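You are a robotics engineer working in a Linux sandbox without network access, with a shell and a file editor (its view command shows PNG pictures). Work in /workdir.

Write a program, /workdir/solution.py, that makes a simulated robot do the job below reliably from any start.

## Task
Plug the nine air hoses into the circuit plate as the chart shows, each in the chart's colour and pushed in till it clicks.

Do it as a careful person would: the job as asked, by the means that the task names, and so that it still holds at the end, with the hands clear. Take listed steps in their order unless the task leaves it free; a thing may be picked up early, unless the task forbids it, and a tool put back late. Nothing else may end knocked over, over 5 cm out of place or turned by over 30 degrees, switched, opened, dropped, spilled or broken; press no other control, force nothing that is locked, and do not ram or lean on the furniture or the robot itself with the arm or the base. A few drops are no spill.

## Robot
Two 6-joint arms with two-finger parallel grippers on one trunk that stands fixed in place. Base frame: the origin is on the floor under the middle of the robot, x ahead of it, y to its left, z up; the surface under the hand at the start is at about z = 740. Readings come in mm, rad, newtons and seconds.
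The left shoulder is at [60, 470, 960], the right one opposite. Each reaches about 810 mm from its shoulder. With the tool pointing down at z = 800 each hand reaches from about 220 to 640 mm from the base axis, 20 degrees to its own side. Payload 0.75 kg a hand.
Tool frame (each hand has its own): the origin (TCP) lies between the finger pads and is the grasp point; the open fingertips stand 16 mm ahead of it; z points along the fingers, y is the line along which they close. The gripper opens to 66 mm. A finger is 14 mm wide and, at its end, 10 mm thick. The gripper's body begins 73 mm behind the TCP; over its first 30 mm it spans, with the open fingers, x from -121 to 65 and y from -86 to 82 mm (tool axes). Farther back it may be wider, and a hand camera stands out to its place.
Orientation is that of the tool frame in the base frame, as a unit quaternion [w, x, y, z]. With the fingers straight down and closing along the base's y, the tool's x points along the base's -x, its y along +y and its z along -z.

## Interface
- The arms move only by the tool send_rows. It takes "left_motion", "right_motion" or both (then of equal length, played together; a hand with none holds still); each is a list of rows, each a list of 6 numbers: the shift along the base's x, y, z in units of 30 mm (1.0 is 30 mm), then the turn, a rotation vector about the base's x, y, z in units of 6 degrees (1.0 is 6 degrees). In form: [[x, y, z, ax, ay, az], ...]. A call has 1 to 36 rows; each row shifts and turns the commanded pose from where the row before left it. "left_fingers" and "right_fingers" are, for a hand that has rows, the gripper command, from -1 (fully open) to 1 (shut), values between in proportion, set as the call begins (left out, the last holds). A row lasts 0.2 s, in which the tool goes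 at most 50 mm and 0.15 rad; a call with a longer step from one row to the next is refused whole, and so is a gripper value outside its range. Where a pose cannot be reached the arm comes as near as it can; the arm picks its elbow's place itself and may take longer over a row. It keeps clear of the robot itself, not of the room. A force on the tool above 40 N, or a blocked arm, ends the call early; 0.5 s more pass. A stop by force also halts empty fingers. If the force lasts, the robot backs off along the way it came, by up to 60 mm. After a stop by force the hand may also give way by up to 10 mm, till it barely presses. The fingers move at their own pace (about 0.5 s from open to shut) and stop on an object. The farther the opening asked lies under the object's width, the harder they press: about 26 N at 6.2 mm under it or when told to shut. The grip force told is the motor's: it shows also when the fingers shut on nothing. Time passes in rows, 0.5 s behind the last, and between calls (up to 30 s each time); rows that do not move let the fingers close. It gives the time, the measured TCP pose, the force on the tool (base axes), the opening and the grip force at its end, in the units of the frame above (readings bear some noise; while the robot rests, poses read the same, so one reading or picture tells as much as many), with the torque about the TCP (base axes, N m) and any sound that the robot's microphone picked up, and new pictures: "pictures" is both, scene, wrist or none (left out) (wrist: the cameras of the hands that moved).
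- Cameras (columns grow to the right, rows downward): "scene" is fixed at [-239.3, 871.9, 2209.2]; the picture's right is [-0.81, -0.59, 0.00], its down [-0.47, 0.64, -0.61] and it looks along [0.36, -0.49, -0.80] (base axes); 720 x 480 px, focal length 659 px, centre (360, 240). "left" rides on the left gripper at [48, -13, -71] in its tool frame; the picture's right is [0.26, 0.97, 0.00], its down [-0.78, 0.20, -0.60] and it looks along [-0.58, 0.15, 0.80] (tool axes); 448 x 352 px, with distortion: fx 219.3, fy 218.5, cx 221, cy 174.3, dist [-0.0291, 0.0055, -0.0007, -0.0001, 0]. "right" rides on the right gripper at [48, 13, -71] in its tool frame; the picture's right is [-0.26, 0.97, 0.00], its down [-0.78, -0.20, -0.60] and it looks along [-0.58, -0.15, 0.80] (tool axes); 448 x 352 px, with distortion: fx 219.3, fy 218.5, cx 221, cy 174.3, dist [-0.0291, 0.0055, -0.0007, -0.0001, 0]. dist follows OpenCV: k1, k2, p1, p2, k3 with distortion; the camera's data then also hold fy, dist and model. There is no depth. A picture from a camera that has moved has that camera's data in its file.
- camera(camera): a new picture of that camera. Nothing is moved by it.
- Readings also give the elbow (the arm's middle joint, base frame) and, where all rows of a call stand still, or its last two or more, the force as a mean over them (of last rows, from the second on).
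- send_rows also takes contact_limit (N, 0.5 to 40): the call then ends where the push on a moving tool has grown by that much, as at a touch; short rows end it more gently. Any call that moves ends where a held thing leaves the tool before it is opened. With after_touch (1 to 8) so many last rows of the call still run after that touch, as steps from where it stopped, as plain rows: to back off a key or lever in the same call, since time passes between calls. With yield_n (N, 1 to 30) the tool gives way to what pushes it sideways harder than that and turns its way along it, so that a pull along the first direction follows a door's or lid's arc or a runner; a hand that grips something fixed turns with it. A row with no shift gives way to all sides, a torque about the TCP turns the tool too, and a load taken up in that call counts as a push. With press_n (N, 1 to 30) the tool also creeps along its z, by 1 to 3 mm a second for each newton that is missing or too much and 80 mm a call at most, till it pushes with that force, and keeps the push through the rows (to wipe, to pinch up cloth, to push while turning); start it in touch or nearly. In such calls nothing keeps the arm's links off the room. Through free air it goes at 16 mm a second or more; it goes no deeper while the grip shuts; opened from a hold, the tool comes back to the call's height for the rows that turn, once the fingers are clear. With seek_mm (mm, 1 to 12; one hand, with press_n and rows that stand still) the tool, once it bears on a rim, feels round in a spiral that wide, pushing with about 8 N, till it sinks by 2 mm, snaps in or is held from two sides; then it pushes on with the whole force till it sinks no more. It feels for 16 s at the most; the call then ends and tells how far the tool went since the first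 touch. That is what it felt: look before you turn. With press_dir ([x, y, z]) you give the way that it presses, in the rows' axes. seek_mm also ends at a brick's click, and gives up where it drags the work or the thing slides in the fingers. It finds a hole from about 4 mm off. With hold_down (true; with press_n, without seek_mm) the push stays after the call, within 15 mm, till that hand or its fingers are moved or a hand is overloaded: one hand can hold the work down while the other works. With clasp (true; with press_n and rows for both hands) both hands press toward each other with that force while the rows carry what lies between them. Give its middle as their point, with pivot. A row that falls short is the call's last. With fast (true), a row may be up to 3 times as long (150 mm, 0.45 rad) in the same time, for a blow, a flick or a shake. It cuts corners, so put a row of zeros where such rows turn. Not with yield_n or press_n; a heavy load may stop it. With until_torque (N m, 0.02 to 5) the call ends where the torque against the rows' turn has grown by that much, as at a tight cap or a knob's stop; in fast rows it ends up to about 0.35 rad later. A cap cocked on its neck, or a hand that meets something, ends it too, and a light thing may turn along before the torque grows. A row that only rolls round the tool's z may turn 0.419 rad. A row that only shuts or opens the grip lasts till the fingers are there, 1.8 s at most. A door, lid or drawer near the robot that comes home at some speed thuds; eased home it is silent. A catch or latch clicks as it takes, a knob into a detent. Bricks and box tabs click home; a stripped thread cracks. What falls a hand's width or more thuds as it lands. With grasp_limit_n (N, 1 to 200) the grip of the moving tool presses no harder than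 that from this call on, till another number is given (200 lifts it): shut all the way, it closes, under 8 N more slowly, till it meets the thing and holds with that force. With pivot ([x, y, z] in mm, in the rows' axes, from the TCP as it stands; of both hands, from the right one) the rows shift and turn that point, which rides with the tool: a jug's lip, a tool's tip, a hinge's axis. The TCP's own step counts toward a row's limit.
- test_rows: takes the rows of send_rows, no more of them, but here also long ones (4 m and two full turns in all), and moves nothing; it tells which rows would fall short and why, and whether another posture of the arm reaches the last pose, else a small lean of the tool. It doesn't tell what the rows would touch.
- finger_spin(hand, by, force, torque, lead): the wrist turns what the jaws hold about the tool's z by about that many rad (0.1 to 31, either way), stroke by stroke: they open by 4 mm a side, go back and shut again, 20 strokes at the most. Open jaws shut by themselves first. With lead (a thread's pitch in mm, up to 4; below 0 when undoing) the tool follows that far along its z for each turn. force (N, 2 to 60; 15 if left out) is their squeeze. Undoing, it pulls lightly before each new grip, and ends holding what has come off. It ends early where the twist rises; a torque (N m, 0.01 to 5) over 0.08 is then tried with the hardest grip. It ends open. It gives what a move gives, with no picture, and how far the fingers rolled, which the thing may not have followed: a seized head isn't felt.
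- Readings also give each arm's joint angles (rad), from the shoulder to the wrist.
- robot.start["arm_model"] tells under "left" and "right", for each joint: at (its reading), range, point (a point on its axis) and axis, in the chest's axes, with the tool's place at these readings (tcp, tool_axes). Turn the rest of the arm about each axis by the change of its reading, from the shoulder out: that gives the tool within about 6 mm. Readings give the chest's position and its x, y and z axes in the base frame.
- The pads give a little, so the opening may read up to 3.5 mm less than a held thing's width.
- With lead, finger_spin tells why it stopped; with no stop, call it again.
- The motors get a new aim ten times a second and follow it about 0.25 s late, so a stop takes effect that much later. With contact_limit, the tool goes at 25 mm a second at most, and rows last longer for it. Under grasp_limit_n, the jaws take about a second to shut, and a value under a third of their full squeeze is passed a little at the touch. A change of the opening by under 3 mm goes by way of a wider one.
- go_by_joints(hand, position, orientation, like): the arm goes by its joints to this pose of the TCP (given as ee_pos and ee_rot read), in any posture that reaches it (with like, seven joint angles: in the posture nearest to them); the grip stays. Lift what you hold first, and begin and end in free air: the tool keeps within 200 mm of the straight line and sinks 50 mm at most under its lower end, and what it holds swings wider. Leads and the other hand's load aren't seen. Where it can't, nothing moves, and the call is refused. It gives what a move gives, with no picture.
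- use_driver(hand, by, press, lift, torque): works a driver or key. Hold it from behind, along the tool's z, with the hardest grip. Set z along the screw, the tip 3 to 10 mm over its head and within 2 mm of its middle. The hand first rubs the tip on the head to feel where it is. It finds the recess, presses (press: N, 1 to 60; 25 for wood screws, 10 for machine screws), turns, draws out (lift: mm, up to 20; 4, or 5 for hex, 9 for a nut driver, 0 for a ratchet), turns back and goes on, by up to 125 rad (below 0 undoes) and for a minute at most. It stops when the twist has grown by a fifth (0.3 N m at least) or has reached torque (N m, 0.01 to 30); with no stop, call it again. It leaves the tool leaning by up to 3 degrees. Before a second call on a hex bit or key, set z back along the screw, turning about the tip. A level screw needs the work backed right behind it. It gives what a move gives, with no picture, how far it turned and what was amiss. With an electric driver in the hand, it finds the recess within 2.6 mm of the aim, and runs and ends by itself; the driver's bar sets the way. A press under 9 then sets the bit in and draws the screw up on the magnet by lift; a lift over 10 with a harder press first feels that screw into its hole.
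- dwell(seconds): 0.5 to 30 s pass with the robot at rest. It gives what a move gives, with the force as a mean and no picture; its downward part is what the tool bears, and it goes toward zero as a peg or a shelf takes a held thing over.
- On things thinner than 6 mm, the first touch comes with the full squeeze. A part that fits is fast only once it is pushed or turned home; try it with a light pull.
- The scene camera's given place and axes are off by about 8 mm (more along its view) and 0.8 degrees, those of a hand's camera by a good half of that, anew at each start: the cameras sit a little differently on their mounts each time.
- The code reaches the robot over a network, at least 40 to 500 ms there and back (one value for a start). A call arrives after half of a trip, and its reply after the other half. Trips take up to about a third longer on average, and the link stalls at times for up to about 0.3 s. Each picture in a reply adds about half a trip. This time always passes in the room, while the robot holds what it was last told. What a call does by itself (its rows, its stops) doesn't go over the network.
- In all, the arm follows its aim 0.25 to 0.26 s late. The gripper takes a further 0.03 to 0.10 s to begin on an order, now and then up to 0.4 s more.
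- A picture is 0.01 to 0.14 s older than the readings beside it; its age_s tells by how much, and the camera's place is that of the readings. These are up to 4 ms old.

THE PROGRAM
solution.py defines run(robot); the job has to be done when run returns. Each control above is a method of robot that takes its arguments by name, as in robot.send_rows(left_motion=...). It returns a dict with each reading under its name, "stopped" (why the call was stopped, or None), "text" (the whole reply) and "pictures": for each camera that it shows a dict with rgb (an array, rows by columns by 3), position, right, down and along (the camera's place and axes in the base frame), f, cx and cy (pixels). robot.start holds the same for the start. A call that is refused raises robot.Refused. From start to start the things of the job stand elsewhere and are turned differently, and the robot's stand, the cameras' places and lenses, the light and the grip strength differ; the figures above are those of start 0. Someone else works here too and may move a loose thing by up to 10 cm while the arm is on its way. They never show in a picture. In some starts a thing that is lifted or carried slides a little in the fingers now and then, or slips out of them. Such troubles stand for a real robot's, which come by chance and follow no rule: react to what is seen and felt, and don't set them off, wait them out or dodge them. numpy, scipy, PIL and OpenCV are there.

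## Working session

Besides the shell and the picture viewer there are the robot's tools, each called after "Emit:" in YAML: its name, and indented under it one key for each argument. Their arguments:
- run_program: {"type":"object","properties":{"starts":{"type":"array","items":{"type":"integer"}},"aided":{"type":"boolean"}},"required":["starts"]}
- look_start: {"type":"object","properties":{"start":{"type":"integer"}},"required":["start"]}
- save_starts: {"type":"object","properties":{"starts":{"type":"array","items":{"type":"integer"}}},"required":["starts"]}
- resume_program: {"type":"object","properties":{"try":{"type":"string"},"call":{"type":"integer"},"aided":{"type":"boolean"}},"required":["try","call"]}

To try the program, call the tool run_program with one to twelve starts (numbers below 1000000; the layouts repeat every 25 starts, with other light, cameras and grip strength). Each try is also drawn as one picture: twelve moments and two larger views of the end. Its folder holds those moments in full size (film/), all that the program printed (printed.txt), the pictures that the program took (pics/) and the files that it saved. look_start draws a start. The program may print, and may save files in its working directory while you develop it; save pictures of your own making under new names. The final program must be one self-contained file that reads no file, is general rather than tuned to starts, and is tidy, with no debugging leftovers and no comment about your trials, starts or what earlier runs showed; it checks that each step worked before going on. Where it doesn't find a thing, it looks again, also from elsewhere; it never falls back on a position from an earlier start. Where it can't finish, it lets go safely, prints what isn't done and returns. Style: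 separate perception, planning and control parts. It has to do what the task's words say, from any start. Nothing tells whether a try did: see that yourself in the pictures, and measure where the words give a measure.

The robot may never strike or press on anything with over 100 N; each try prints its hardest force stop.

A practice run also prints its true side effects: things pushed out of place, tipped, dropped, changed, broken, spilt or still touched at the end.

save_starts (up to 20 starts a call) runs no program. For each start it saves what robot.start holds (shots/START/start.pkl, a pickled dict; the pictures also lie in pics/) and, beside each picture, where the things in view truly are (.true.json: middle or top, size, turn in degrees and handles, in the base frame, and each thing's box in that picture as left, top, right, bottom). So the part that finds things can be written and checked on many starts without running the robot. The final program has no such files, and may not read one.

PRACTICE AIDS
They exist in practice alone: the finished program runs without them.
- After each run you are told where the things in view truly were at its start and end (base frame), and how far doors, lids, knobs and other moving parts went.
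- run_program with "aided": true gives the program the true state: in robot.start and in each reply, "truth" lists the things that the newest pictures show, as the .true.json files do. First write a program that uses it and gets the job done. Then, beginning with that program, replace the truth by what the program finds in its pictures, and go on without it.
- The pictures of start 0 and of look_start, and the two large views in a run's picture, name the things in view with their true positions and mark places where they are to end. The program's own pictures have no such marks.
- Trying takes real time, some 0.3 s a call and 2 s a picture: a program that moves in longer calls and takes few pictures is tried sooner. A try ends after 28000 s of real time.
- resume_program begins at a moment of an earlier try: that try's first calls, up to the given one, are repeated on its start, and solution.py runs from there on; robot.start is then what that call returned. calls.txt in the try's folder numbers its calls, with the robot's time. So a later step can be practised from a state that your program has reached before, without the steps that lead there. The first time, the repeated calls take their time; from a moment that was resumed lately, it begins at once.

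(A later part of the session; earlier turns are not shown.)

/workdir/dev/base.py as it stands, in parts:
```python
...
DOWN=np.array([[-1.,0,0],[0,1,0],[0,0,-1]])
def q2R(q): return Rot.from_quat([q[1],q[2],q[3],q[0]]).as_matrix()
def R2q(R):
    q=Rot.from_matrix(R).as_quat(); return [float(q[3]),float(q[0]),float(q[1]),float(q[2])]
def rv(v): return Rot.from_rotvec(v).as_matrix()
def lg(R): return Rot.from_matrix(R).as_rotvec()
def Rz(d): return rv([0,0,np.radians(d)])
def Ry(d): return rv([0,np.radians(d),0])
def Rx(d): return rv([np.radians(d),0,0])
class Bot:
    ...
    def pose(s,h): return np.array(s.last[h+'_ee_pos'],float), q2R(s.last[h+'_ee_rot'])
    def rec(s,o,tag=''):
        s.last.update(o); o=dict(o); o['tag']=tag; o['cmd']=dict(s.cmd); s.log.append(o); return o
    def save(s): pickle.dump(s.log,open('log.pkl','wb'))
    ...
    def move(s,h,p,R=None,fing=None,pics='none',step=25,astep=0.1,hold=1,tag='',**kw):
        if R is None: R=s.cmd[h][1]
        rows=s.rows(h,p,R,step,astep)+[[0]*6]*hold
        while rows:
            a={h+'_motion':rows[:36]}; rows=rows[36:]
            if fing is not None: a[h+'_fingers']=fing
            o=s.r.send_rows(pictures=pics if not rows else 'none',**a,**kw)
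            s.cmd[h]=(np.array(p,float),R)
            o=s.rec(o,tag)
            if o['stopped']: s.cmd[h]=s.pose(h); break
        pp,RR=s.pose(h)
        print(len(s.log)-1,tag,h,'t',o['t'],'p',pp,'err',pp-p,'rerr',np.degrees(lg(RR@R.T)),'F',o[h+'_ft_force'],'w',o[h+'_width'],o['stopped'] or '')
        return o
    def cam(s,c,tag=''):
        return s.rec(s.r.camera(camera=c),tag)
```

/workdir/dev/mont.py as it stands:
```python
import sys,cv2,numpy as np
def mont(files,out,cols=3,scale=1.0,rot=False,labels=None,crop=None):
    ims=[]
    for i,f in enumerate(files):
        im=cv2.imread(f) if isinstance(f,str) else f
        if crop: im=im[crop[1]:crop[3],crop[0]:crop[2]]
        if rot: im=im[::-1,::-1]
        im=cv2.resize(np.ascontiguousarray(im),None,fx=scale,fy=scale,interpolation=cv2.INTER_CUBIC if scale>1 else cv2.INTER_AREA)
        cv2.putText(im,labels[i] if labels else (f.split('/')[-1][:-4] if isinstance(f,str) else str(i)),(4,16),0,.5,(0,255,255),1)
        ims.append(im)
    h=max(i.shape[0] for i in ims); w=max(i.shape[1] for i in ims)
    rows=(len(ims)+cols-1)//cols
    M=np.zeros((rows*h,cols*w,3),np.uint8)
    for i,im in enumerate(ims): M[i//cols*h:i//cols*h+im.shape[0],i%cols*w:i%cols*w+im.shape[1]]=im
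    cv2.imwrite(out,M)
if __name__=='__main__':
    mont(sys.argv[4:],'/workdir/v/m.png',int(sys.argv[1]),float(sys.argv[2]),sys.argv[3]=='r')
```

View /workdir/v/m.png

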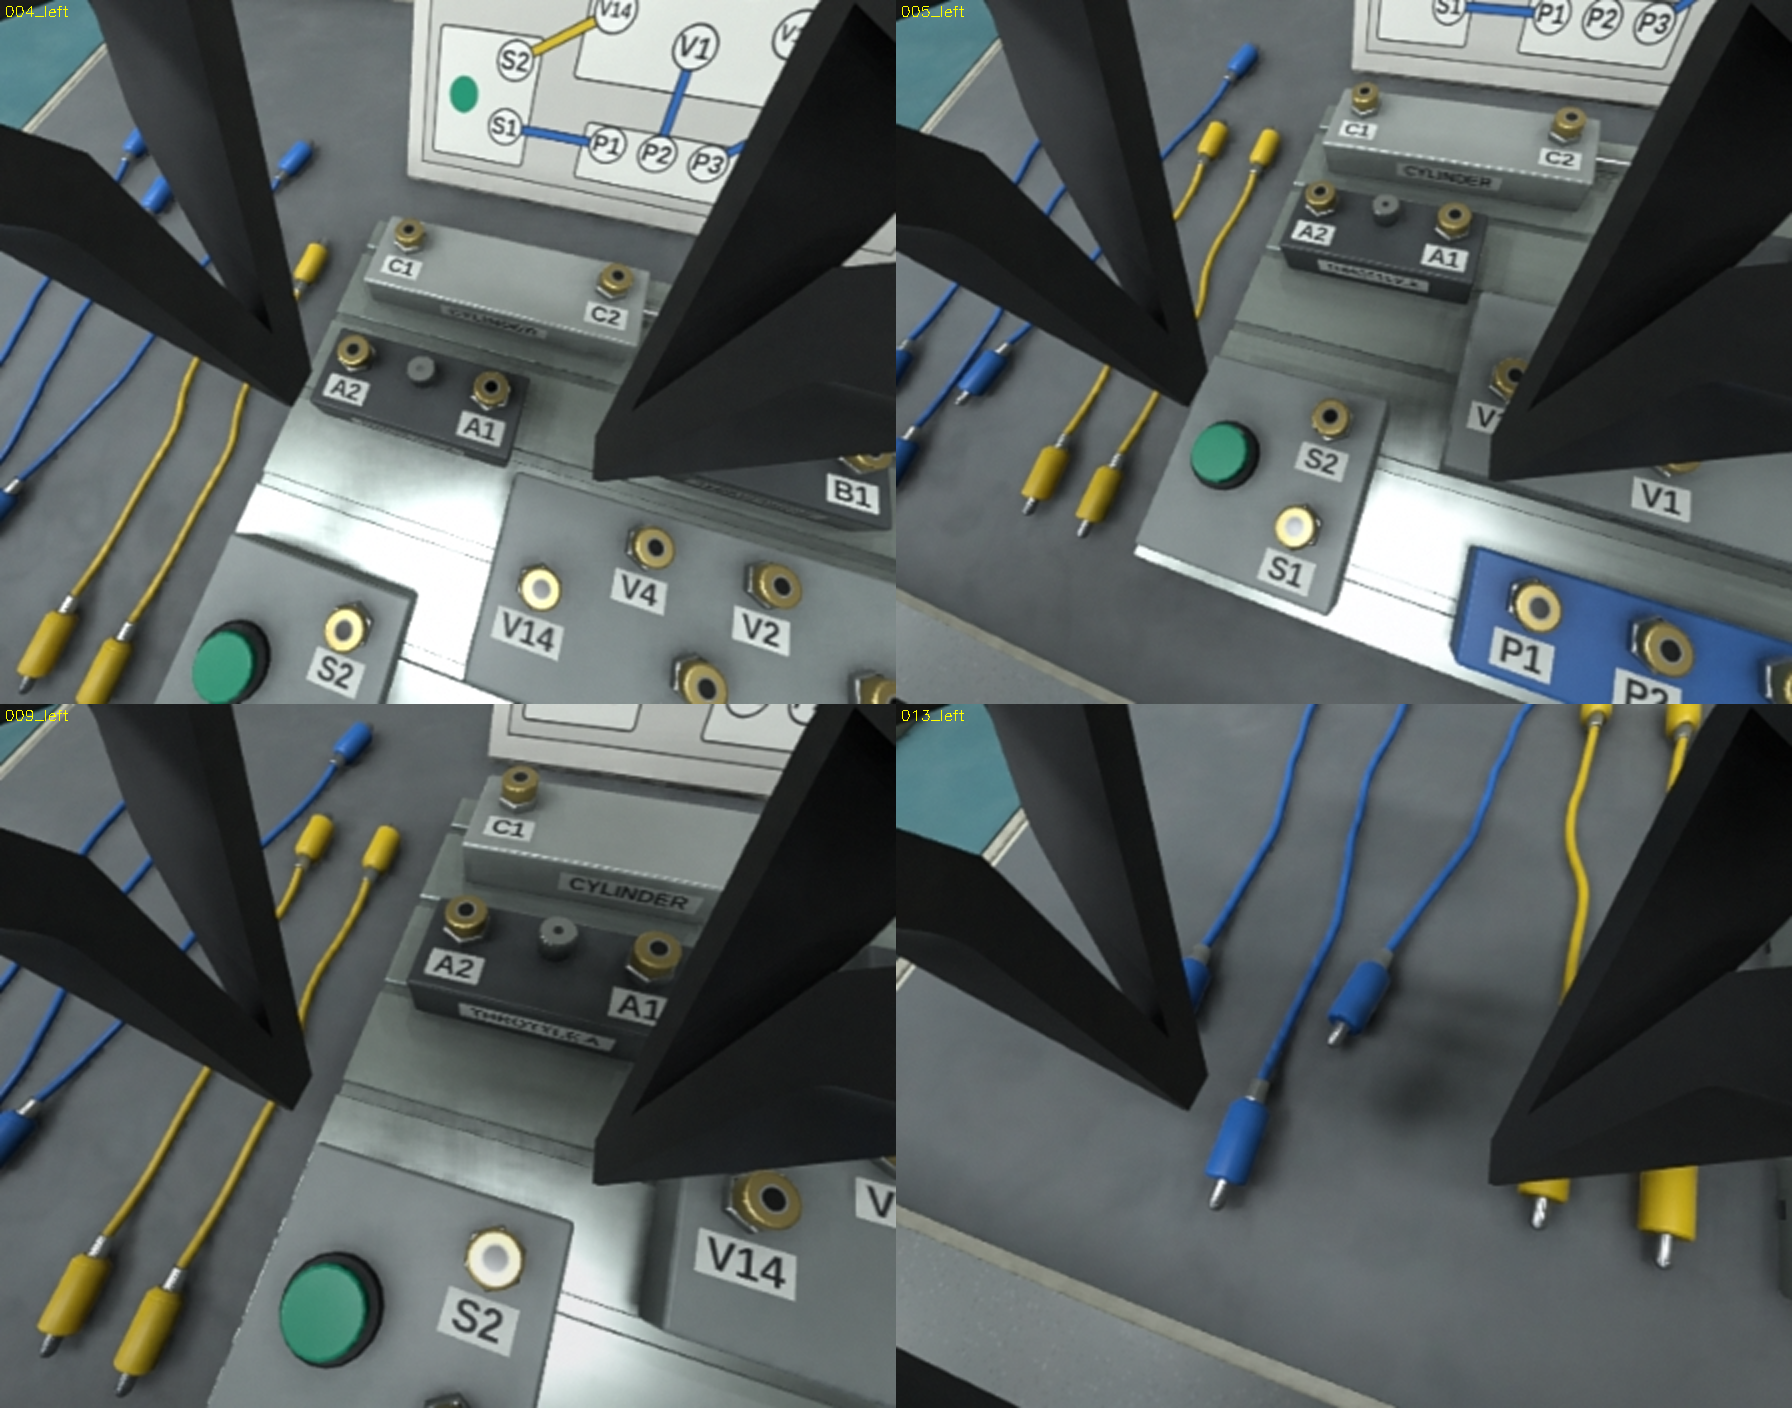

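```bash
cd /workdir; python3 - <<'EOF'
import pickle,numpy as np
exec(open('dev/base.py').read())
np.set_printoptions(precision=4, suppress=True, linewidth=200)
for s in (0,1,7,10):
    d=pickle.load(open(f'shots/{s}/start.pkl','rb'))
    for h in ('left','right'):
        m=d['arm_model'][h]
        at=np.array(m['at']); P=np.array(m['point']); A=np.array(m['axis']); tcp=np.array(m['tcp']); T=np.array(m['tool_axes']).T
        # rotate back to zero
        for j in range(7):
            if j==2: continue
            R=rv(-at[j]*A[j]/np.linalg.norm(A[j])); c=P[j].copy()
            for k in range(j+1,7): P[k]=c+R@(P[k]-c); A[k]=R@A[k]
            tcp=c+R@(tcp-c); T=R@T
        print(s,h,P[3:].round(1).tolist(),A[[0,1,3,4,5,6]].round(3).tolist(),tcp.round(1),T.round(3).tolist())
EOF
```

```text
0 left [[119.6, 470.0, 300.0], [119.6, 470.0, 500.0], [119.5, 470.0, 600.0], [119.4, 470.0, 704.8]] [[0.0, 0.0, -1.0], [0.0, 1.0, 0.0], [0.0, 1.0, 0.0], [0.0, 0.0, -1.0], [0.0, 1.0, -0.0], [0.0, -0.0, -1.0]] [119.4 470.1 799.8] [[1.0, 0.001, -0.001], [-0.001, 1.0, 0.0], [0.001, -0.0, 1.0]]
0 right [[119.6, -470.0, 300.0], [119.5, -470.0, 499.9], [119.6, -470.0, 600.0], [119.6, -470.0, 704.7]] [[0.0, 0.0, 1.0], [0.0, 1.0, 0.0], [0.0, 1.0, 0.0], [-0.0, -0.0, 1.0], [0.0, 1.0, -0.0], [-0.0, 0.0, 1.0]] [ 119.5 -470.   799.7] [[1.0, -0.001, -0.001], [0.001, 1.0, 0.0], [0.001, -0.0, 1.0]]
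1 left [[119.5, 470.0, 299.9], [119.4, 470.0, 500.0], [119.4, 470.0, 600.1], [119.5, 470.0, 704.9]] [[0.0, 0.0, -1.0], [-0.0, 1.0, 0.0], [-0.0, 1.0, 0.0], [0.0, -0.0, -1.0], [-0.0, 1.0, -0.0], [0.0, -0.0, -1.0]] [119.4 470.  799.9] [[1.0, 0.001, -0.001], [-0.001, 1.0, 0.0], [0.001, -0.0, 1.0]]
1 right [[119.6, -470.0, 300.0], [119.5, -470.0, 500.0], [119.6, -470.0, 600.0], [119.6, -470.0, 704.7]] [[0.0, 0.0, 1.0], [-0.0, 1.0, 0.0], [-0.0, 1.0, 0.0], [-0.0, 0.0, 1.0], [0.0, 1.0, -0.0], [-0.0, -0.0, 1.0]] [ 119.5 -470.   799.7] [[1.0, -0.001, -0.001], [0.001, 1.0, -0.0], [0.001, -0.0, 1.0]]
7 left [[119.5, 470.0, 300.0], [119.6, 470.0, 500.0], [119.6, 470.0, 600.0], [119.6, 470.0, 704.7]] [[0.0, 0.0, -1.0], [-0.0, 1.0, 0.0], [-0.0, 1.0, 0.0], [-0.0, -0.0, -1.0], [-0.0, 1.0, -0.0], [-0.0, -0.0, -1.0]] [119.6 470.1 799.7] [[1.0, 0.001, -0.001], [-0.001, 1.0, 0.0], [0.001, -0.0, 1.0]]
7 right [[119.6, -470.0, 300.0], [119.6, -470.0, 500.0], [119.6, -470.0, 600.1], [119.6, -470.0, 704.8]] [[0.0, 0.0, 1.0], [-0.0, 1.0, 0.0], [-0.0, 1.0, -0.0], [0.0, -0.0, 1.0], [-0.0, 1.0, 0.0], [0.0, -0.0, 1.0]] [ 119.6 -470.   799.8] [[1.0, -0.001, -0.001], [0.001, 1.0, -0.0], [0.001, 0.0, 1.0]]
10 left [[119.5, 470.0, 300.0], [119.4, 469.9, 500.0], [119.4, 470.0, 599.9], [119.4, 470.0, 704.7]] [[0.0, 0.0, -1.0], [-0.0, 1.0, 0.0], [-0.0, 1.0, 0.0], [0.0, 0.0, -1.0], [0.0, 1.0, -0.0], [0.0, -0.0, -1.0]] [119.3 470.1 799.7] [[1.0, 0.001, -0.001], [-0.001, 1.0, 0.0], [0.001, -0.0, 1.0]]
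10 right [[119.6, -470.0, 300.0], [119.5, -470.0, 500.0], [119.5, -470.0, 600.0], [119.6, -469.9, 704.7]] [[0.0, 0.0, 1.0], [0.0, 1.0, 0.0], [0.0, 1.0, -0.0], [-0.0, 0.0, 1.0], [0.0, 1.0, -0.0], [-0.0, 0.0, 1.0]] [ 119.4 -470.   799.8] [[1.0, -0.001, -0.001], [0.001, 1.0, 0.0], [0.001, -0.0, 1.0]]
```

```bash
cd /workdir; cat >> dev/base.py <<'EOF'
SH={'left':np.array([60.,470,960]),'right':np.array([60.,-470,960])}
SG={'left':-1,'right':1}
def rz(a): c,s=np.cos(a),np.sin(a); return np.array([[c,-s,0],[s,c,0],[0,0,1.]])
def ry(a): c,s=np.cos(a),np.sin(a); return np.array([[c,0,s],[0,1.,0],[-s,0,c]])
LO=np.array([-3.054,-1.815,0.035,-3.054,-1.833,-3.054]); HI=np.array([3.054,1.222,3.107,3.054,2.199,3.054])
def fk(h,q):
    s=SG[h]; R0=rz(s*q[0]); R1=R0@ry(q[1]); e=SH[h]+R1@[59.55,0,300]; R2=R1@ry(q[2]); w=e+R2@[0,0,300]
    R=R2@rz(s*q[3])@ry(q[4])@rz(s*q[5]); return w+R[:,2]*199.8,R
def ik(h,p,R):
    s=SG[h]; w=np.array(p)-R[:,2]*199.8-SH[h]; a0=np.arctan2(w[1],w[0]); r=np.hypot(w[0],w[1]); d=np.linalg.norm(w)
    L1=np.hypot(59.55,300); b=np.arctan2(59.55,300)
    c=(d*d-L1*L1-9e4)/(600*L1)
    if abs(c)>1: return []
    e=np.arccos(c); q2=e+b; q1=np.arctan2(r,w[2])-np.arctan2(300*np.sin(e),L1+300*np.cos(e))-b
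    M=(rz(a0)@ry(q1+q2)).T@R; out=[]
    for sg in(1,-1):
        q4=sg*np.arccos(np.clip(M[2,2],-1,1)); q3=np.arctan2(sg*M[1,2],sg*M[0,2]); q5=np.arctan2(sg*M[2,1],-sg*M[2,0])
        q=np.array([s*a0,q1,q2,s*q3,q4,s*q5])
        if (q>LO).all() and (q<HI).all(): out.append(q)
    return out
def jq(o,h): return np.array(o[h+'_joint angles'])[[0,1,3,4,5,6]]
def tool(az,tilt,flip=False):
    """z leans by tilt toward azimuth az; camera on the back (upper) side unless flip"""
    R=Rz(az)@Ry(-tilt)@DOWN
    return R@Rz(180) if not flip else R
def proj(c,P):
    P=np.atleast_2d(P)-c['position']; x=P@c['right']; y=P@c['down']; z=P@c['along']; x=x/z; y=y/z
    if 'dist' in c:
        k1,k2,p1,p2,k3=c['dist']; r=x*x+y*y; k=1+k1*r+k2*r*r
        x,y=x*k+2*p1*x*y+p2*(r+2*x*x),y*k+p1*(r+2*y*y)+2*p2*x*y
    return np.c_[c['f']*x+c['cx'],c.get('fy',c['f'])*y+c['cy']]
def ray(c,uv):
    K=np.array([[c['f'],0,c['cx']],[0,c.get('fy',c['f']),c['cy']],[0,0,1]])
    n=cv2.undistortPoints(np.array(uv,float).reshape(-1,1,2),K,np.array(c.get('dist',np.zeros(5)),float)).reshape(-1,2)
    d=n[:,:1]*c['right']+n[:,1:]*c['down']+c['along']; return d/np.linalg.norm(d,axis=1)[:,None]
def onz(c,uv,z):
    d=ray(c,uv); return c['position']+d*((z-c['position'][2])/d[:,2])[:,None]
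EOF
python3 - <<'EOF'
exec(open('dev/base.py').read())
L=pickle.load(open('runs/003_start0/log.pkl','rb'))
for o in L[:12]+L[-1:]:
    for h in ('left','right'):
        q=jq(o,h); p,R=fk(h,q); print(h,p-o[h+'_ee_pos'],np.degrees(lg(R@q2R(o[h+'_ee_rot']).T)),ik(h,o[h+'_ee_pos'],q2R(o[h+'_ee_rot']))[0]-q,end=' ')
    print()
c=L[4]['pictures']['left']
for n,uv in dict(C1=(408,233),C2=(617,277),A2=(353,350),A1=(491,386),V14=(541,588),V4=(654,547),V2=(781,585),V1=(706,688),S2=(343,629)).items():
    print(n,onz(c,[447.5-uv[0]/2,351.5-uv[1]/2],790))
c=L[5]['pictures']['left']
for n,uv in dict(C1=(1365,95),C2=(1570,121),A2=(1320,193),A1=(1455,216),S2=(1331,416),S1=(1295,525),P1=(1539,608),P2=(1669,650)).items():
    print(n,onz(c,[447.5-(uv[0]-896)/2,351.5-uv[1]/2],790))
EOF
```

```text
left [-0.46 -0.28  0.65] [-0.1   0.06 -0.05] [-0.  0.  0. -0. -0.  0.] right [-0.18  0.35  0.47] [-0.02 -0.04  0.06] [-0.  0.  0.  0. -0. -0.] 
left [-0.34 -0.54  0.65] [-0.15  0.03 -0.05] [-0.  0.  0. -0.  0.  0.] right [0.12 0.37 0.41] [ 0.11 -0.01  0.09] [ 0.  0.  0. -0. -0.  0.] 
left [-0.15 -0.3   0.06] [-0.08 -0.09 -0.12] [-0.    0.01 -0.03  0.    0.01  0.01] right [-0.03 -0.25 -0.17] [ 0.07 -0.02 -0.02] [ 0.  0. -0. -0.  0.  0.] 
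left [-0.4  -0.28  0.09] [-0.09  0.06 -0.12] [-0.  0. -0. -0.  0.  0.] right [ 0.17 -0.25 -0.07] [ 0.07 -0.02 -0.02] [ 0.  0. -0. -0.  0.  0.] 
left [-0.38 -0.28 -0.35] [-0.    0.09 -0.1 ] [-0.   -0.01  0.01 -0.   -0.01 -0.  ] right [-0.19 -0.37  0.03] [ 0.07 -0.02 -0.02] [ 0.  0. -0. -0.  0.  0.] 
left [-0.03  0.38 -0.66] [ 0.11 -0.01 -0.06] [-0. -0. -0.  0.  0.  0.] right [ 0.11 -0.27  0.03] [ 0.07  0.09 -0.02] [ 0. -0.  0. -0. -0.  0.] 
left [ 0.16  0.63 -0.14] [0.15 0.03 0.06] [ 0. -0.  0.  0. -0. -0.] right [ 0.21 -0.17  0.03] [ 0.07  0.09 -0.02] [ 0. -0.  0. -0. -0.  0.] 
left [-0.25 -0.04 -0.5 ] [ 0.   -0.01 -0.15] [-0. -0. -0.  0.  0.  0.] right [-0.26 -0.38  0.13] [ 0.07  0.09 -0.02] [ 0.  0. -0. -0. -0.  0.] 
left [-0.37 -0.39  0.39] [-0.07 -0.02 -0.11] [-0.  0. -0. -0.  0.  0.] right [-0.16 -0.28  0.13] [ 0.07  0.09 -0.02] [ 0.  0.  0. -0. -0.  0.] 
left [-0.25  0.11 -0.06] [ 0.04  0.04 -0.08] [-0.  0. -0. -0. -0.  0.] right [ 0.32 -0.14  0.03] [ 0.11 -0.01 -0.02] [ 0. -0.  0. -0.  0.  0.] 
left [ 0.19 -0.08  0.18] [-0.05  0.01 -0.1 ] [ 0. -0.  0. -0. -0.  0.] right [ 0.1  -0.16  0.32] [ 0.13 -0.07 -0.02] [ 0.  0. -0. -0.  0.  0.] 
left [ 0.08 -0.11 -0.02] [-0.09  0.09 -0.11] [ 0. -0.  0. -0. -0.  0.] right [0.1  0.04 0.22] [ 0.02 -0.07 -0.02] [-0.  0.  0.  0.  0. -0.] 
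left [-0.46 -0.46  0.32] [-0.05  0.06 -0.03] [-0.  0.  0. -0. -0.  0.] right [ 0.25 -0.11  0.32] [-0.13 -0.08 -0.03] [-0.  0.  0.  0.  0. -0.] 
C1 [[520.66 103.84 790.  ]]
C2 [[515.92  -7.68 790.  ]]
A2 [[448.46 110.46 790.  ]]
A1 [[445.74  41.05 790.  ]]
V14 [[369.26   3.83 790.  ]]
V4 [[394.86 -36.61 790.  ]]
V2 [[392.88 -84.24 790.  ]]
V1 [[352.02 -59.12 790.  ]]
S2 [[335.18  75.19 790.  ]]
C1 [[531.3   96.98 790.  ]]
C2 [[526.57 -18.25 790.  ]]
A2 [[456.33 103.83 790.  ]]
A1 [[453.35  32.08 790.  ]]
S2 [[340.81  66.73 790.  ]]
S1 [[294.84  69.38 790.  ]]
P1 [[289.46 -24.73 790.  ]]
P2 [[287.37 -68.22 790.  ]]
```

```bash
cd /workdir; python3 - <<'EOF'
s=open('dev/base.py').read()
s=s.replace("""            o=s.rec(o,tag)
            if o['stopped']: s.cmd[h]=s.pose(h); break
""","""            o=s.rec(o,tag)
            ex=[k+': '+str(o[k]) for k in o if k not in('stopped','text','t','pictures','truth','tag','cmd','chest position','chest axes') and not k.startswith(('left_','right_')) and 'joints allow' not in k]
            if ex: print('   ',ex)
            if o['stopped'] or any('reach' in k for k in ex): s.cmd[h]=s.pose(h); break
""")
s=s.replace("""    def cam(s,c""","""    def joints(s,h,p,R,k=0):
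        q=ik(h,p,R); assert q,('no ik',h,p)
        q=q[min(k,len(q)-1)]
        o=s.r.go_by_joints(hand=h,position=[float(v) for v in p],orientation=R2q(R),like=[float(v) for v in np.insert(q,2,0)])
        s.cmd[h]=(np.array(p,float),R); o=s.rec(o,'joints'); pp,RR=s.pose(h)
        print(len(s.log)-1,'joints',h,'t',o['t'],'p',pp,'err',pp-p,'rerr',np.degrees(lg(RR@R.T)),jq(o,h),o['stopped'] or '')
    def cam(s,c""")
open('dev/base.py','w').write(s)
EOF
cat > dev/e2.py <<'EOF'
def run(robot):
    b=Bot(robot)
    try: go(b)
    finally: b.save()
def go(b):
    b.move('left',[380,100,980],DOWN,fing=-1)
    b.move('right',[380,-110,1040],Rx(80)@Rz(90)@DOWN,pics='wrist',fing=-1)
    b.move('left',[380,100,980],Rz(-90)@DOWN,fing=-1); b.cam('right')
    b.move('left',[380,100,980],Rz(-90)@DOWN,fing=1); b.cam('right'); b.cam('left')
    b.move('left',[380,100,980],Rz(90)@DOWN,fing=1); b.cam('right')
    b.move('left',[380,100,980],DOWN,fing=1); b.cam('right')
    b.move('right',[380,-10,1000],Rx(80)@Rz(90)@DOWN,pics='wrist',fing=-1)
    b.move('right',[380,-30,940],Rx(80)@Rz(90)@DOWN,fing=-1)
    b.move('left',[300,167,800],DOWN,fing=0,pics='wrist')
    b.move('left',[300,167,770],DOWN,fing=0,pics='wrist')
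    b.move('left',[300,167,760],DOWN,fing=0,pics='both',step=5)
EOF
cat dev/base.py dev/e2.py > solution.py
```

```text
(no output)
```

Emit:
run_program:
  starts: [2]

```text
start 2: the program ran to its end; ended at 35 s after 16 calls; force stops 0; side effects: none; picture: runs/004_start2/film.png
truly, at the start (base frame, mm): air hose middle [492.0, 298.0, 743.0]; hose plug middle [347.0, 286.0, 747.0], turned -86.0 degrees; hose plug middle [637.0, 310.0, 747.0], turned -85.0 degrees; air hose middle [412.0, 274.0, 750.0]; hose plug middle [275.0, 311.0, 747.0], turned -94.0 degrees; hose plug middle [528.0, 194.0, 750.0], turned -135.0 degrees; air hose middle [423.0, 258.0, 743.0]; hose plug middle [278.0, 256.0, 747.0], turned -89.0 degrees; hose plug middle [568.0, 260.0, 747.0], turned -89.0 degrees; air hose middle [380.0, 217.0, 743.0]; hose plug middle [259.0, 216.0, 747.0], turned -90.0 degrees; hose plug middle [500.0, 215.0, 747.0], turned -90.0 degrees; air hose middle [420.0, 170.0, 743.0]; hose plug middle [300.0, 167.0, 747.0], turned -88.0 degrees; hose plug middle [540.0, 171.0, 747.0], turned -90.0 degrees; air hose middle [533.0, -331.0, 748.0]
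truly, at the end (base frame, mm): air hose middle [492.0, 298.0, 743.0]; hose plug middle [347.0, 286.0, 747.0], turned -86.0 degrees; hose plug middle [637.0, 310.0, 747.0], turned -85.0 degrees; air hose middle [412.0, 274.0, 750.0]; hose plug middle [275.0, 311.0, 747.0], turned -94.0 degrees; hose plug middle [528.0, 194.0, 750.0], turned -135.0 degrees; air hose middle [423.0, 258.0, 743.0]; hose plug middle [278.0, 256.0, 747.0], turned -89.0 degrees; hose plug middle [568.0, 260.0, 747.0], turned -89.0 degrees; air hose middle [380.0, 217.0, 743.0]; hose plug middle [259.0, 216.0, 747.0], turned -90.0 degrees; hose plug middle [500.0, 215.0, 747.0], turned -90.0 degrees; air hose middle [420.0, 170.0, 743.0]; hose plug middle [300.0, 167.0, 747.0], turned -88.0 degrees; hose plug middle [540.0, 171.0, 747.0], turned -90.0 degrees; air hose middle [533.0, -331.0, 748.0]
1  left t 1.3 p [380.  101.3 969.1] err [  0.    1.3 -10.9] rerr [1.03 0.92 0.23] F [0.1, 0.0, -3.7] w 66.0 
2  right t 6.4 p [ 376.1 -109.5 1039. ] err [-3.9  0.5 -1. ] rerr [-0.44  1.11  0.82] F [-5.1, -1.5, 1.7] w 66.1 
3  left t 10.7 p [378.8 100.3 980.3] err [-1.2  0.3  0.3] rerr [0.32 1.94 0.49] F [0.5, -0.6, 0.3] w 66.0 
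5  left t 12.5 p [379.1 100.2 981.8] err [-0.9  0.2  1.8] rerr [0.24 2.03 0.16] F [-6.9, 6.9, -2.4] w 0.0 
8  left t 20.5 p [379.8 100.9 978.7] err [-0.2  0.9 -1.3] rerr [ 1.86  0.08 -0.16] F [-3.5, 3.6, -2.7] w 0.0 
10  left t 24.9 p [380.1  99.  973.7] err [ 0.1 -1.  -6.3] rerr [0.57 0.46 0.34] F [5.3, -4.9, 1.0] w 0.0 
12  right t 27.2 p [376.9 -11.8 998.1] err [-3.1 -1.8 -1.9] rerr [-0.5   1.07  1.  ] F [-4.4, -4.3, 0.9] w 66.1 
13  right t 28.8 p [377.8 -28.5 943.2] err [-2.2  1.5  3.2] rerr [-0.15  0.48  0.93] F [1.1, 0.2, 3.4] w 66.1 
14  left t 31.6 p [301.  167.9 807.9] err [1.  0.9 7.9] rerr [-0.69 -0.57  0.23] F [2.4, -1.7, 2.8] w 33.4 
15  left t 33.0 p [301.  166.4 778.2] err [ 1.  -0.6  8.2] rerr [-0.8  -0.69  0.23] F [0.9, -1.4, 2.8] w 33.4 
16  left t 34.4 p [300.8 166.3 768.2] err [ 0.8 -0.7  8.2] rerr [-0.8  -0.69  0.23] F [1.4, -2.0, 3.2] w 33.4
```

```bash
cd /workdir; ls runs/004_start2/pics/*.png | tr '\n' ' '; python3 dev/mont.py 3 1.4 r $(ls runs/004_start2/pics/*.png | grep -v scene | grep -v 000_)
```

```text
runs/004_start2/pics/000_left.png runs/004_start2/pics/000_right.png runs/004_start2/pics/000_scene.png runs/004_start2/pics/002_right.png runs/004_start2/pics/005_right.png runs/004_start2/pics/008_right.png runs/004_start2/pics/009_left.png runs/004_start2/pics/012_right.png runs/004_start2/pics/014_right.png runs/004_start2/pics/015_right.png runs/004_start2/pics/018_left.png runs/004_start2/pics/019_left.png runs/004_start2/pics/021_left.png runs/004_start2/pics/021_scene.png 
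```

View /workdir/v/m.png

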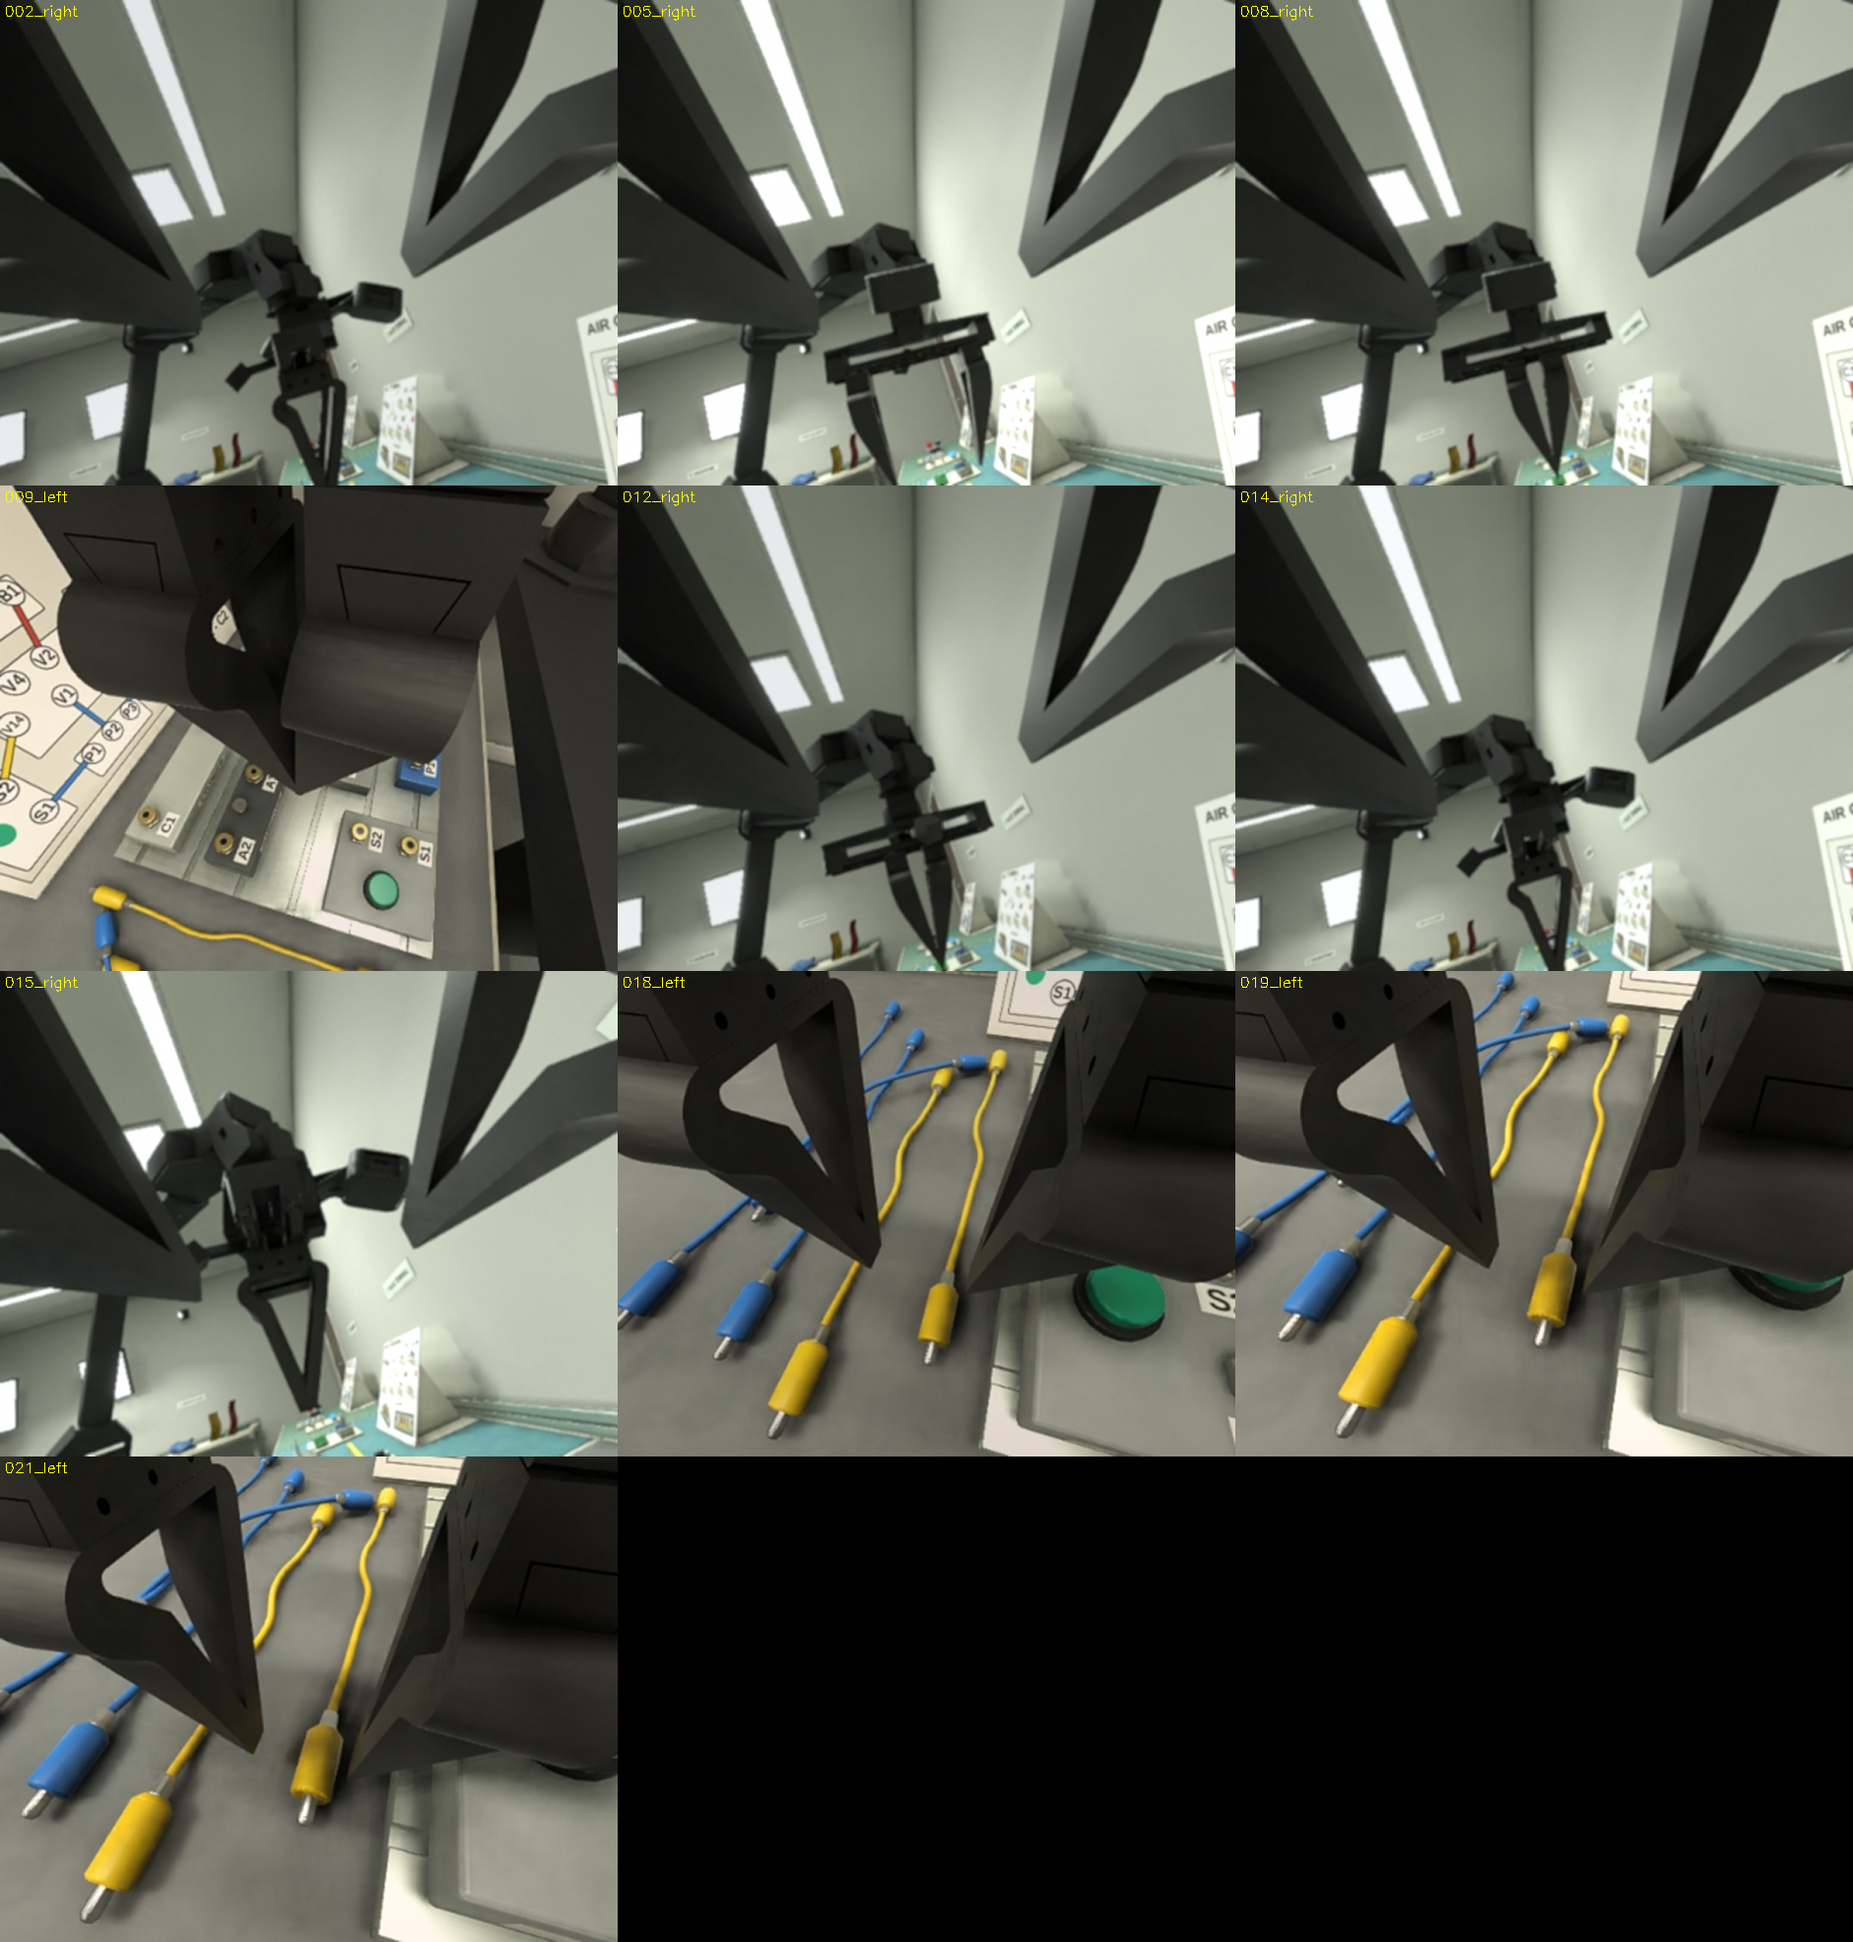

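```bash
cd /workdir; python3 - <<'EOF'
exec(open('dev/base.py').read())
L=pickle.load(open('runs/004_start2/log.pkl','rb'))
st={}
out=[]
for i,o in enumerate(L):
    st.update({k:v for k,v in o.items() if k.startswith('left_')})
    if 'right' in o.get('pictures',{}) and i in(4,6,11,12):
        c=o['pictures']['right']; p=np.array(st['left_ee_pos']); R=q2R(st['left_ee_rot'])
        a,b=np.meshgrid(np.arange(-150,150,1/1.5),np.arange(-260,40,1/1.5))
        ax=1 if i<8 else 0
        P=p+a.reshape(-1,1)*R[:,ax]+b.reshape(-1,1)*R[:,2]
        uv=proj(c,P).reshape(*a.shape,2).astype(np.float32)
        im=cv2.remap((255*(c['rgb']/255)**.5).astype(np.uint8)[...,::-1],uv,None,cv2.INTER_CUBIC)
        for v in range(-150,151,50): cv2.line(im,(int((v+150)*1.5),0),(int((v+150)*1.5),450),(0,0,255) if v==0 else (0,160,0),1)
        for v in range(-250,40,50): cv2.line(im,(0,int((v+260)*1.5)),(450,int((v+260)*1.5)),(0,0,255) if v==0 else (0,160,0),1)
        out.append(im)
cv2.imwrite('v/m.png',np.hstack(out))
EOF
```

```text
(no output)
```

View /workdir/v/m.png

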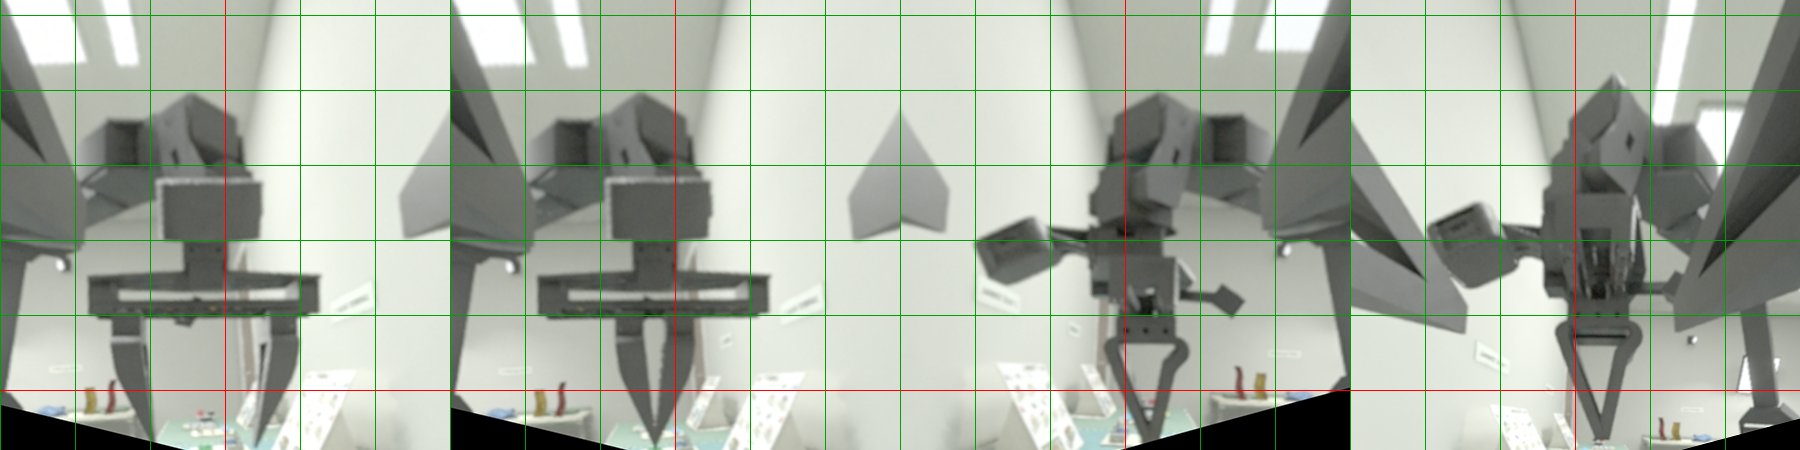

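```bash
cd /workdir; cat > dev/e3.py <<'EOF'
def run(robot):
    b=Bot(robot)
    try: go(b)
    finally: b.save()
def go(b):
    p,R=b.cmd['left']
    for k in range(7):
        b.move('left',p+[0,-3,-4*(k+1)],R,step=2,hold=2)
    b.cam('left')
    b.move('left',p+[0,-3,-16],R,step=2,hold=2)
    o=b.move('left',p+[0,-3,-16],R,fing=1,hold=4,pics='wrist'); print(o['left_grip_force'])
    b.move('left',p+[0,-3,60],R,hold=2,pics='both',step=10)
    b.move('left',p+[50,-3,160],R,hold=2,pics='both',step=10); b.cam('right')
    b.move('left',p+[100,-3,280],R,hold=2,pics='both',step=10); b.cam('right')
    b.move('left',p+[100,-3,280],Ry(-45)@R,hold=2,pics='both',step=10); b.cam('right')
    b.move('left',p+[100,-3,280],Ry(30)@R,hold=2,pics='both',step=10); b.cam('right')
EOF
cat dev/base.py dev/e3.py > solution.py
```

```text
(no output)
```

Emit:
resume_program:
  try: "004_start2"
  call: 16

```text
start 2: the program ran to its end; ended at 69 s after 19 calls; force stops 2, the hardest at 41 N; side effects: air yellow2 a is still touched; picture: runs/005_start2/film.png
truly, at the start (base frame, mm): air hose middle [492.0, 298.0, 743.0]; hose plug middle [347.0, 286.0, 747.0], turned -86.0 degrees; hose plug middle [637.0, 310.0, 747.0], turned -85.0 degrees; air hose middle [412.0, 274.0, 750.0]; hose plug middle [275.0, 311.0, 747.0], turned -94.0 degrees; hose plug middle [528.0, 194.0, 750.0], turned -135.0 degrees; air hose middle [423.0, 258.0, 743.0]; hose plug middle [278.0, 256.0, 747.0], turned -89.0 degrees; hose plug middle [568.0, 260.0, 747.0], turned -89.0 degrees; air hose middle [380.0, 217.0, 743.0]; hose plug middle [259.0, 216.0, 747.0], turned -90.0 degrees; hose plug middle [500.0, 215.0, 747.0], turned -90.0 degrees; air hose middle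 [420.0, 170.0, 743.0]; hose plug middle [300.0, 167.0, 747.0], turned -88.0 degrees; hose plug middle [540.0, 171.0, 747.0], turned -90.0 degrees; air hose middle [533.0, -331.0, 748.0]
truly, at the end (base frame, mm): air hose middle [492.0, 298.0, 743.0]; hose plug middle [347.0, 286.0, 747.0], turned -86.0 degrees; hose plug middle [637.0, 310.0, 747.0], turned -85.0 degrees; air hose middle [412.0, 274.0, 750.0]; hose plug middle [275.0, 311.0, 747.0], turned -94.0 degrees; hose plug middle [528.0, 194.0, 750.0], turned -135.0 degrees; air hose middle [423.0, 258.0, 743.0]; hose plug middle [278.0, 256.0, 747.0], turned -89.0 degrees; hose plug middle [568.0, 260.0, 747.0], turned -89.0 degrees; air hose middle [380.0, 217.0, 743.0]; hose plug middle [259.0, 216.0, 747.0], turned -90.0 degrees; hose plug middle [500.0, 215.0, 747.0], turned -90.0 degrees; air hose middle [439.0, 161.0, 936.0]; hose plug middle [401.0, 162.0, 1040.0], turned -89.0 degrees; hose plug middle [446.0, 161.0, 816.0], turned -90.0 degrees; air hose middle [533.0, -331.0, 748.0]
37.1 p [298.5 167.3 759.2] err [-1.9  3.  -1.3] rerr [0.23 0.11 0.  ] F [-1.0, 2.1, 2.5] w 33.1 
3  left t 38.6 p [298.3 166.8 755.9] err [-2.1  2.5 -0.6] rerr [ 0.11  0.11 -0.  ] F [-1.3, 3.7, 6.2] w 32.9 
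4  left t 40.2 p [298.5 166.4 755.7] err [-1.9  2.1  3.2] rerr [ 0.11  0.11 -0.  ] F [-6.2, 7.8, 17.8] w 32.1 
5  left t 41.7 p [298.6 166.2 755.5] err [-1.8  1.9  7. ] rerr [ 0.12 -0.   -0.11] F [-7.7, 11.0, 28.2] w 31.4 
    ['stops so far: 1, the hardest at 41 N', 'stopped in row 4 (left hand): the force on the tool passed its limit at 41 N (the readings are from after the stop); the commanded pose is now the measured one']
6  left t 43.2 p [298.6 167.2 755.9] err [-1.8  2.9 11.4] rerr [ 0.12  0.23 -0.34] F [-3.1, 3.3, 6.6] w 33.5 stopped in row 4 (left hand): the force on the tool passed its limit at 41 N (the readings are from after the stop); the commanded pose is now the measured one
    ['stops so far: 2, the hardest at 41 N', 'stopped in row 10 (left hand): the force on the tool passed its limit at 40 N (the readings are from after the stop); the commanded pose is now the measured one']
7  left t 46.1 p [300.6 164.  755.7] err [ 0.2 -0.3 15.2] rerr [-0.57 -0.35 -0.46] F [1.7, -1.8, -1.5] w 28.7 stopped in row 10 (left hand): the force on the tool passed its limit at 40 N (the readings are from after the stop); the commanded pose is now the measured one
    ['stops so far: 2, the hardest at 41 N']
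9  left t 48.0 p [300.9 163.7 755.6] err [ 0.5 -0.6  3.1] rerr [-0.69 -0.46 -0.34] F [-2.4, 2.0, 3.7] w 28.4 
    ['stops so far: 2, the hardest at 41 N']
10  left t 49.9 p [300.7 163.3 755.8] err [ 0.3 -1.   3.3] rerr [-0.69 -0.46 -0.23] F [-1.1, 2.0, 2.7] w 12.4 
33.2
    ['stops so far: 2, the hardest at 41 N']
11  left t 52.8 p [297.3 167.2 820.2] err [-3.1  2.9 -8.3] rerr [ 0.69  0.69 -0.12] F [-0.1, -0.4, -4.9] w 12.4 
    ['stops so far: 2, the hardest at 41 N']
12  left t 56.5 p [350.1 163.7 918.1] err [ -0.3  -0.6 -10.4] rerr [0.69 0.8  0.23] F [-1.1, 1.2, -4.9] w 12.4 
    ['stops so far: 2, the hardest at 41 N']
14  left t 60.8 p [ 400.9  161.4 1046.6] err [ 0.5 -2.9 -1.9] rerr [-0.    0.    0.23] F [-7.2, 6.2, -4.8] w 12.4 
    ['stops so far: 2, the hardest at 41 N']
16  left t 64.0 p [ 403.9  160.4 1040.7] err [ 3.5 -3.9 -7.8] rerr [ 0.86  0.43 -0.4 ] F [4.8, -8.0, 0.8] w 12.4 
    ['stops so far: 2, the hardest at 41 N']
18  left t 68.5 p [ 405.6  157.7 1044.7] err [ 5.2 -6.6 -3.8] rerr [-0.73 -3.3   0.89] F [-15.0, 10.6, -10.8] w 12.4
```

```bash
cd /workdir; ls runs/005_start2/pics/*.png | tr '\n' ' '; python3 dev/mont.py 4 1 r $(ls runs/005_start2/pics/*.png | grep -v scene | grep -v 000_); cp v/m.png v/m1.png;  python3 dev/mont.py 2 1 n $(ls runs/005_start2/pics/*.png | grep  scene | tail -4)
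```

```text
runs/005_start2/pics/022_left.png runs/005_start2/pics/022_scene.png runs/005_start2/pics/032_left.png runs/005_start2/pics/034_left.png runs/005_start2/pics/035_left.png runs/005_start2/pics/035_scene.png runs/005_start2/pics/036_left.png runs/005_start2/pics/036_scene.png runs/005_start2/pics/037_right.png runs/005_start2/pics/038_left.png runs/005_start2/pics/038_scene.png runs/005_start2/pics/039_right.png runs/005_start2/pics/040_left.png runs/005_start2/pics/040_scene.png runs/005_start2/pics/041_right.png runs/005_start2/pics/042_left.png runs/005_start2/pics/042_scene.png runs/005_start2/pics/043_right.png 
```

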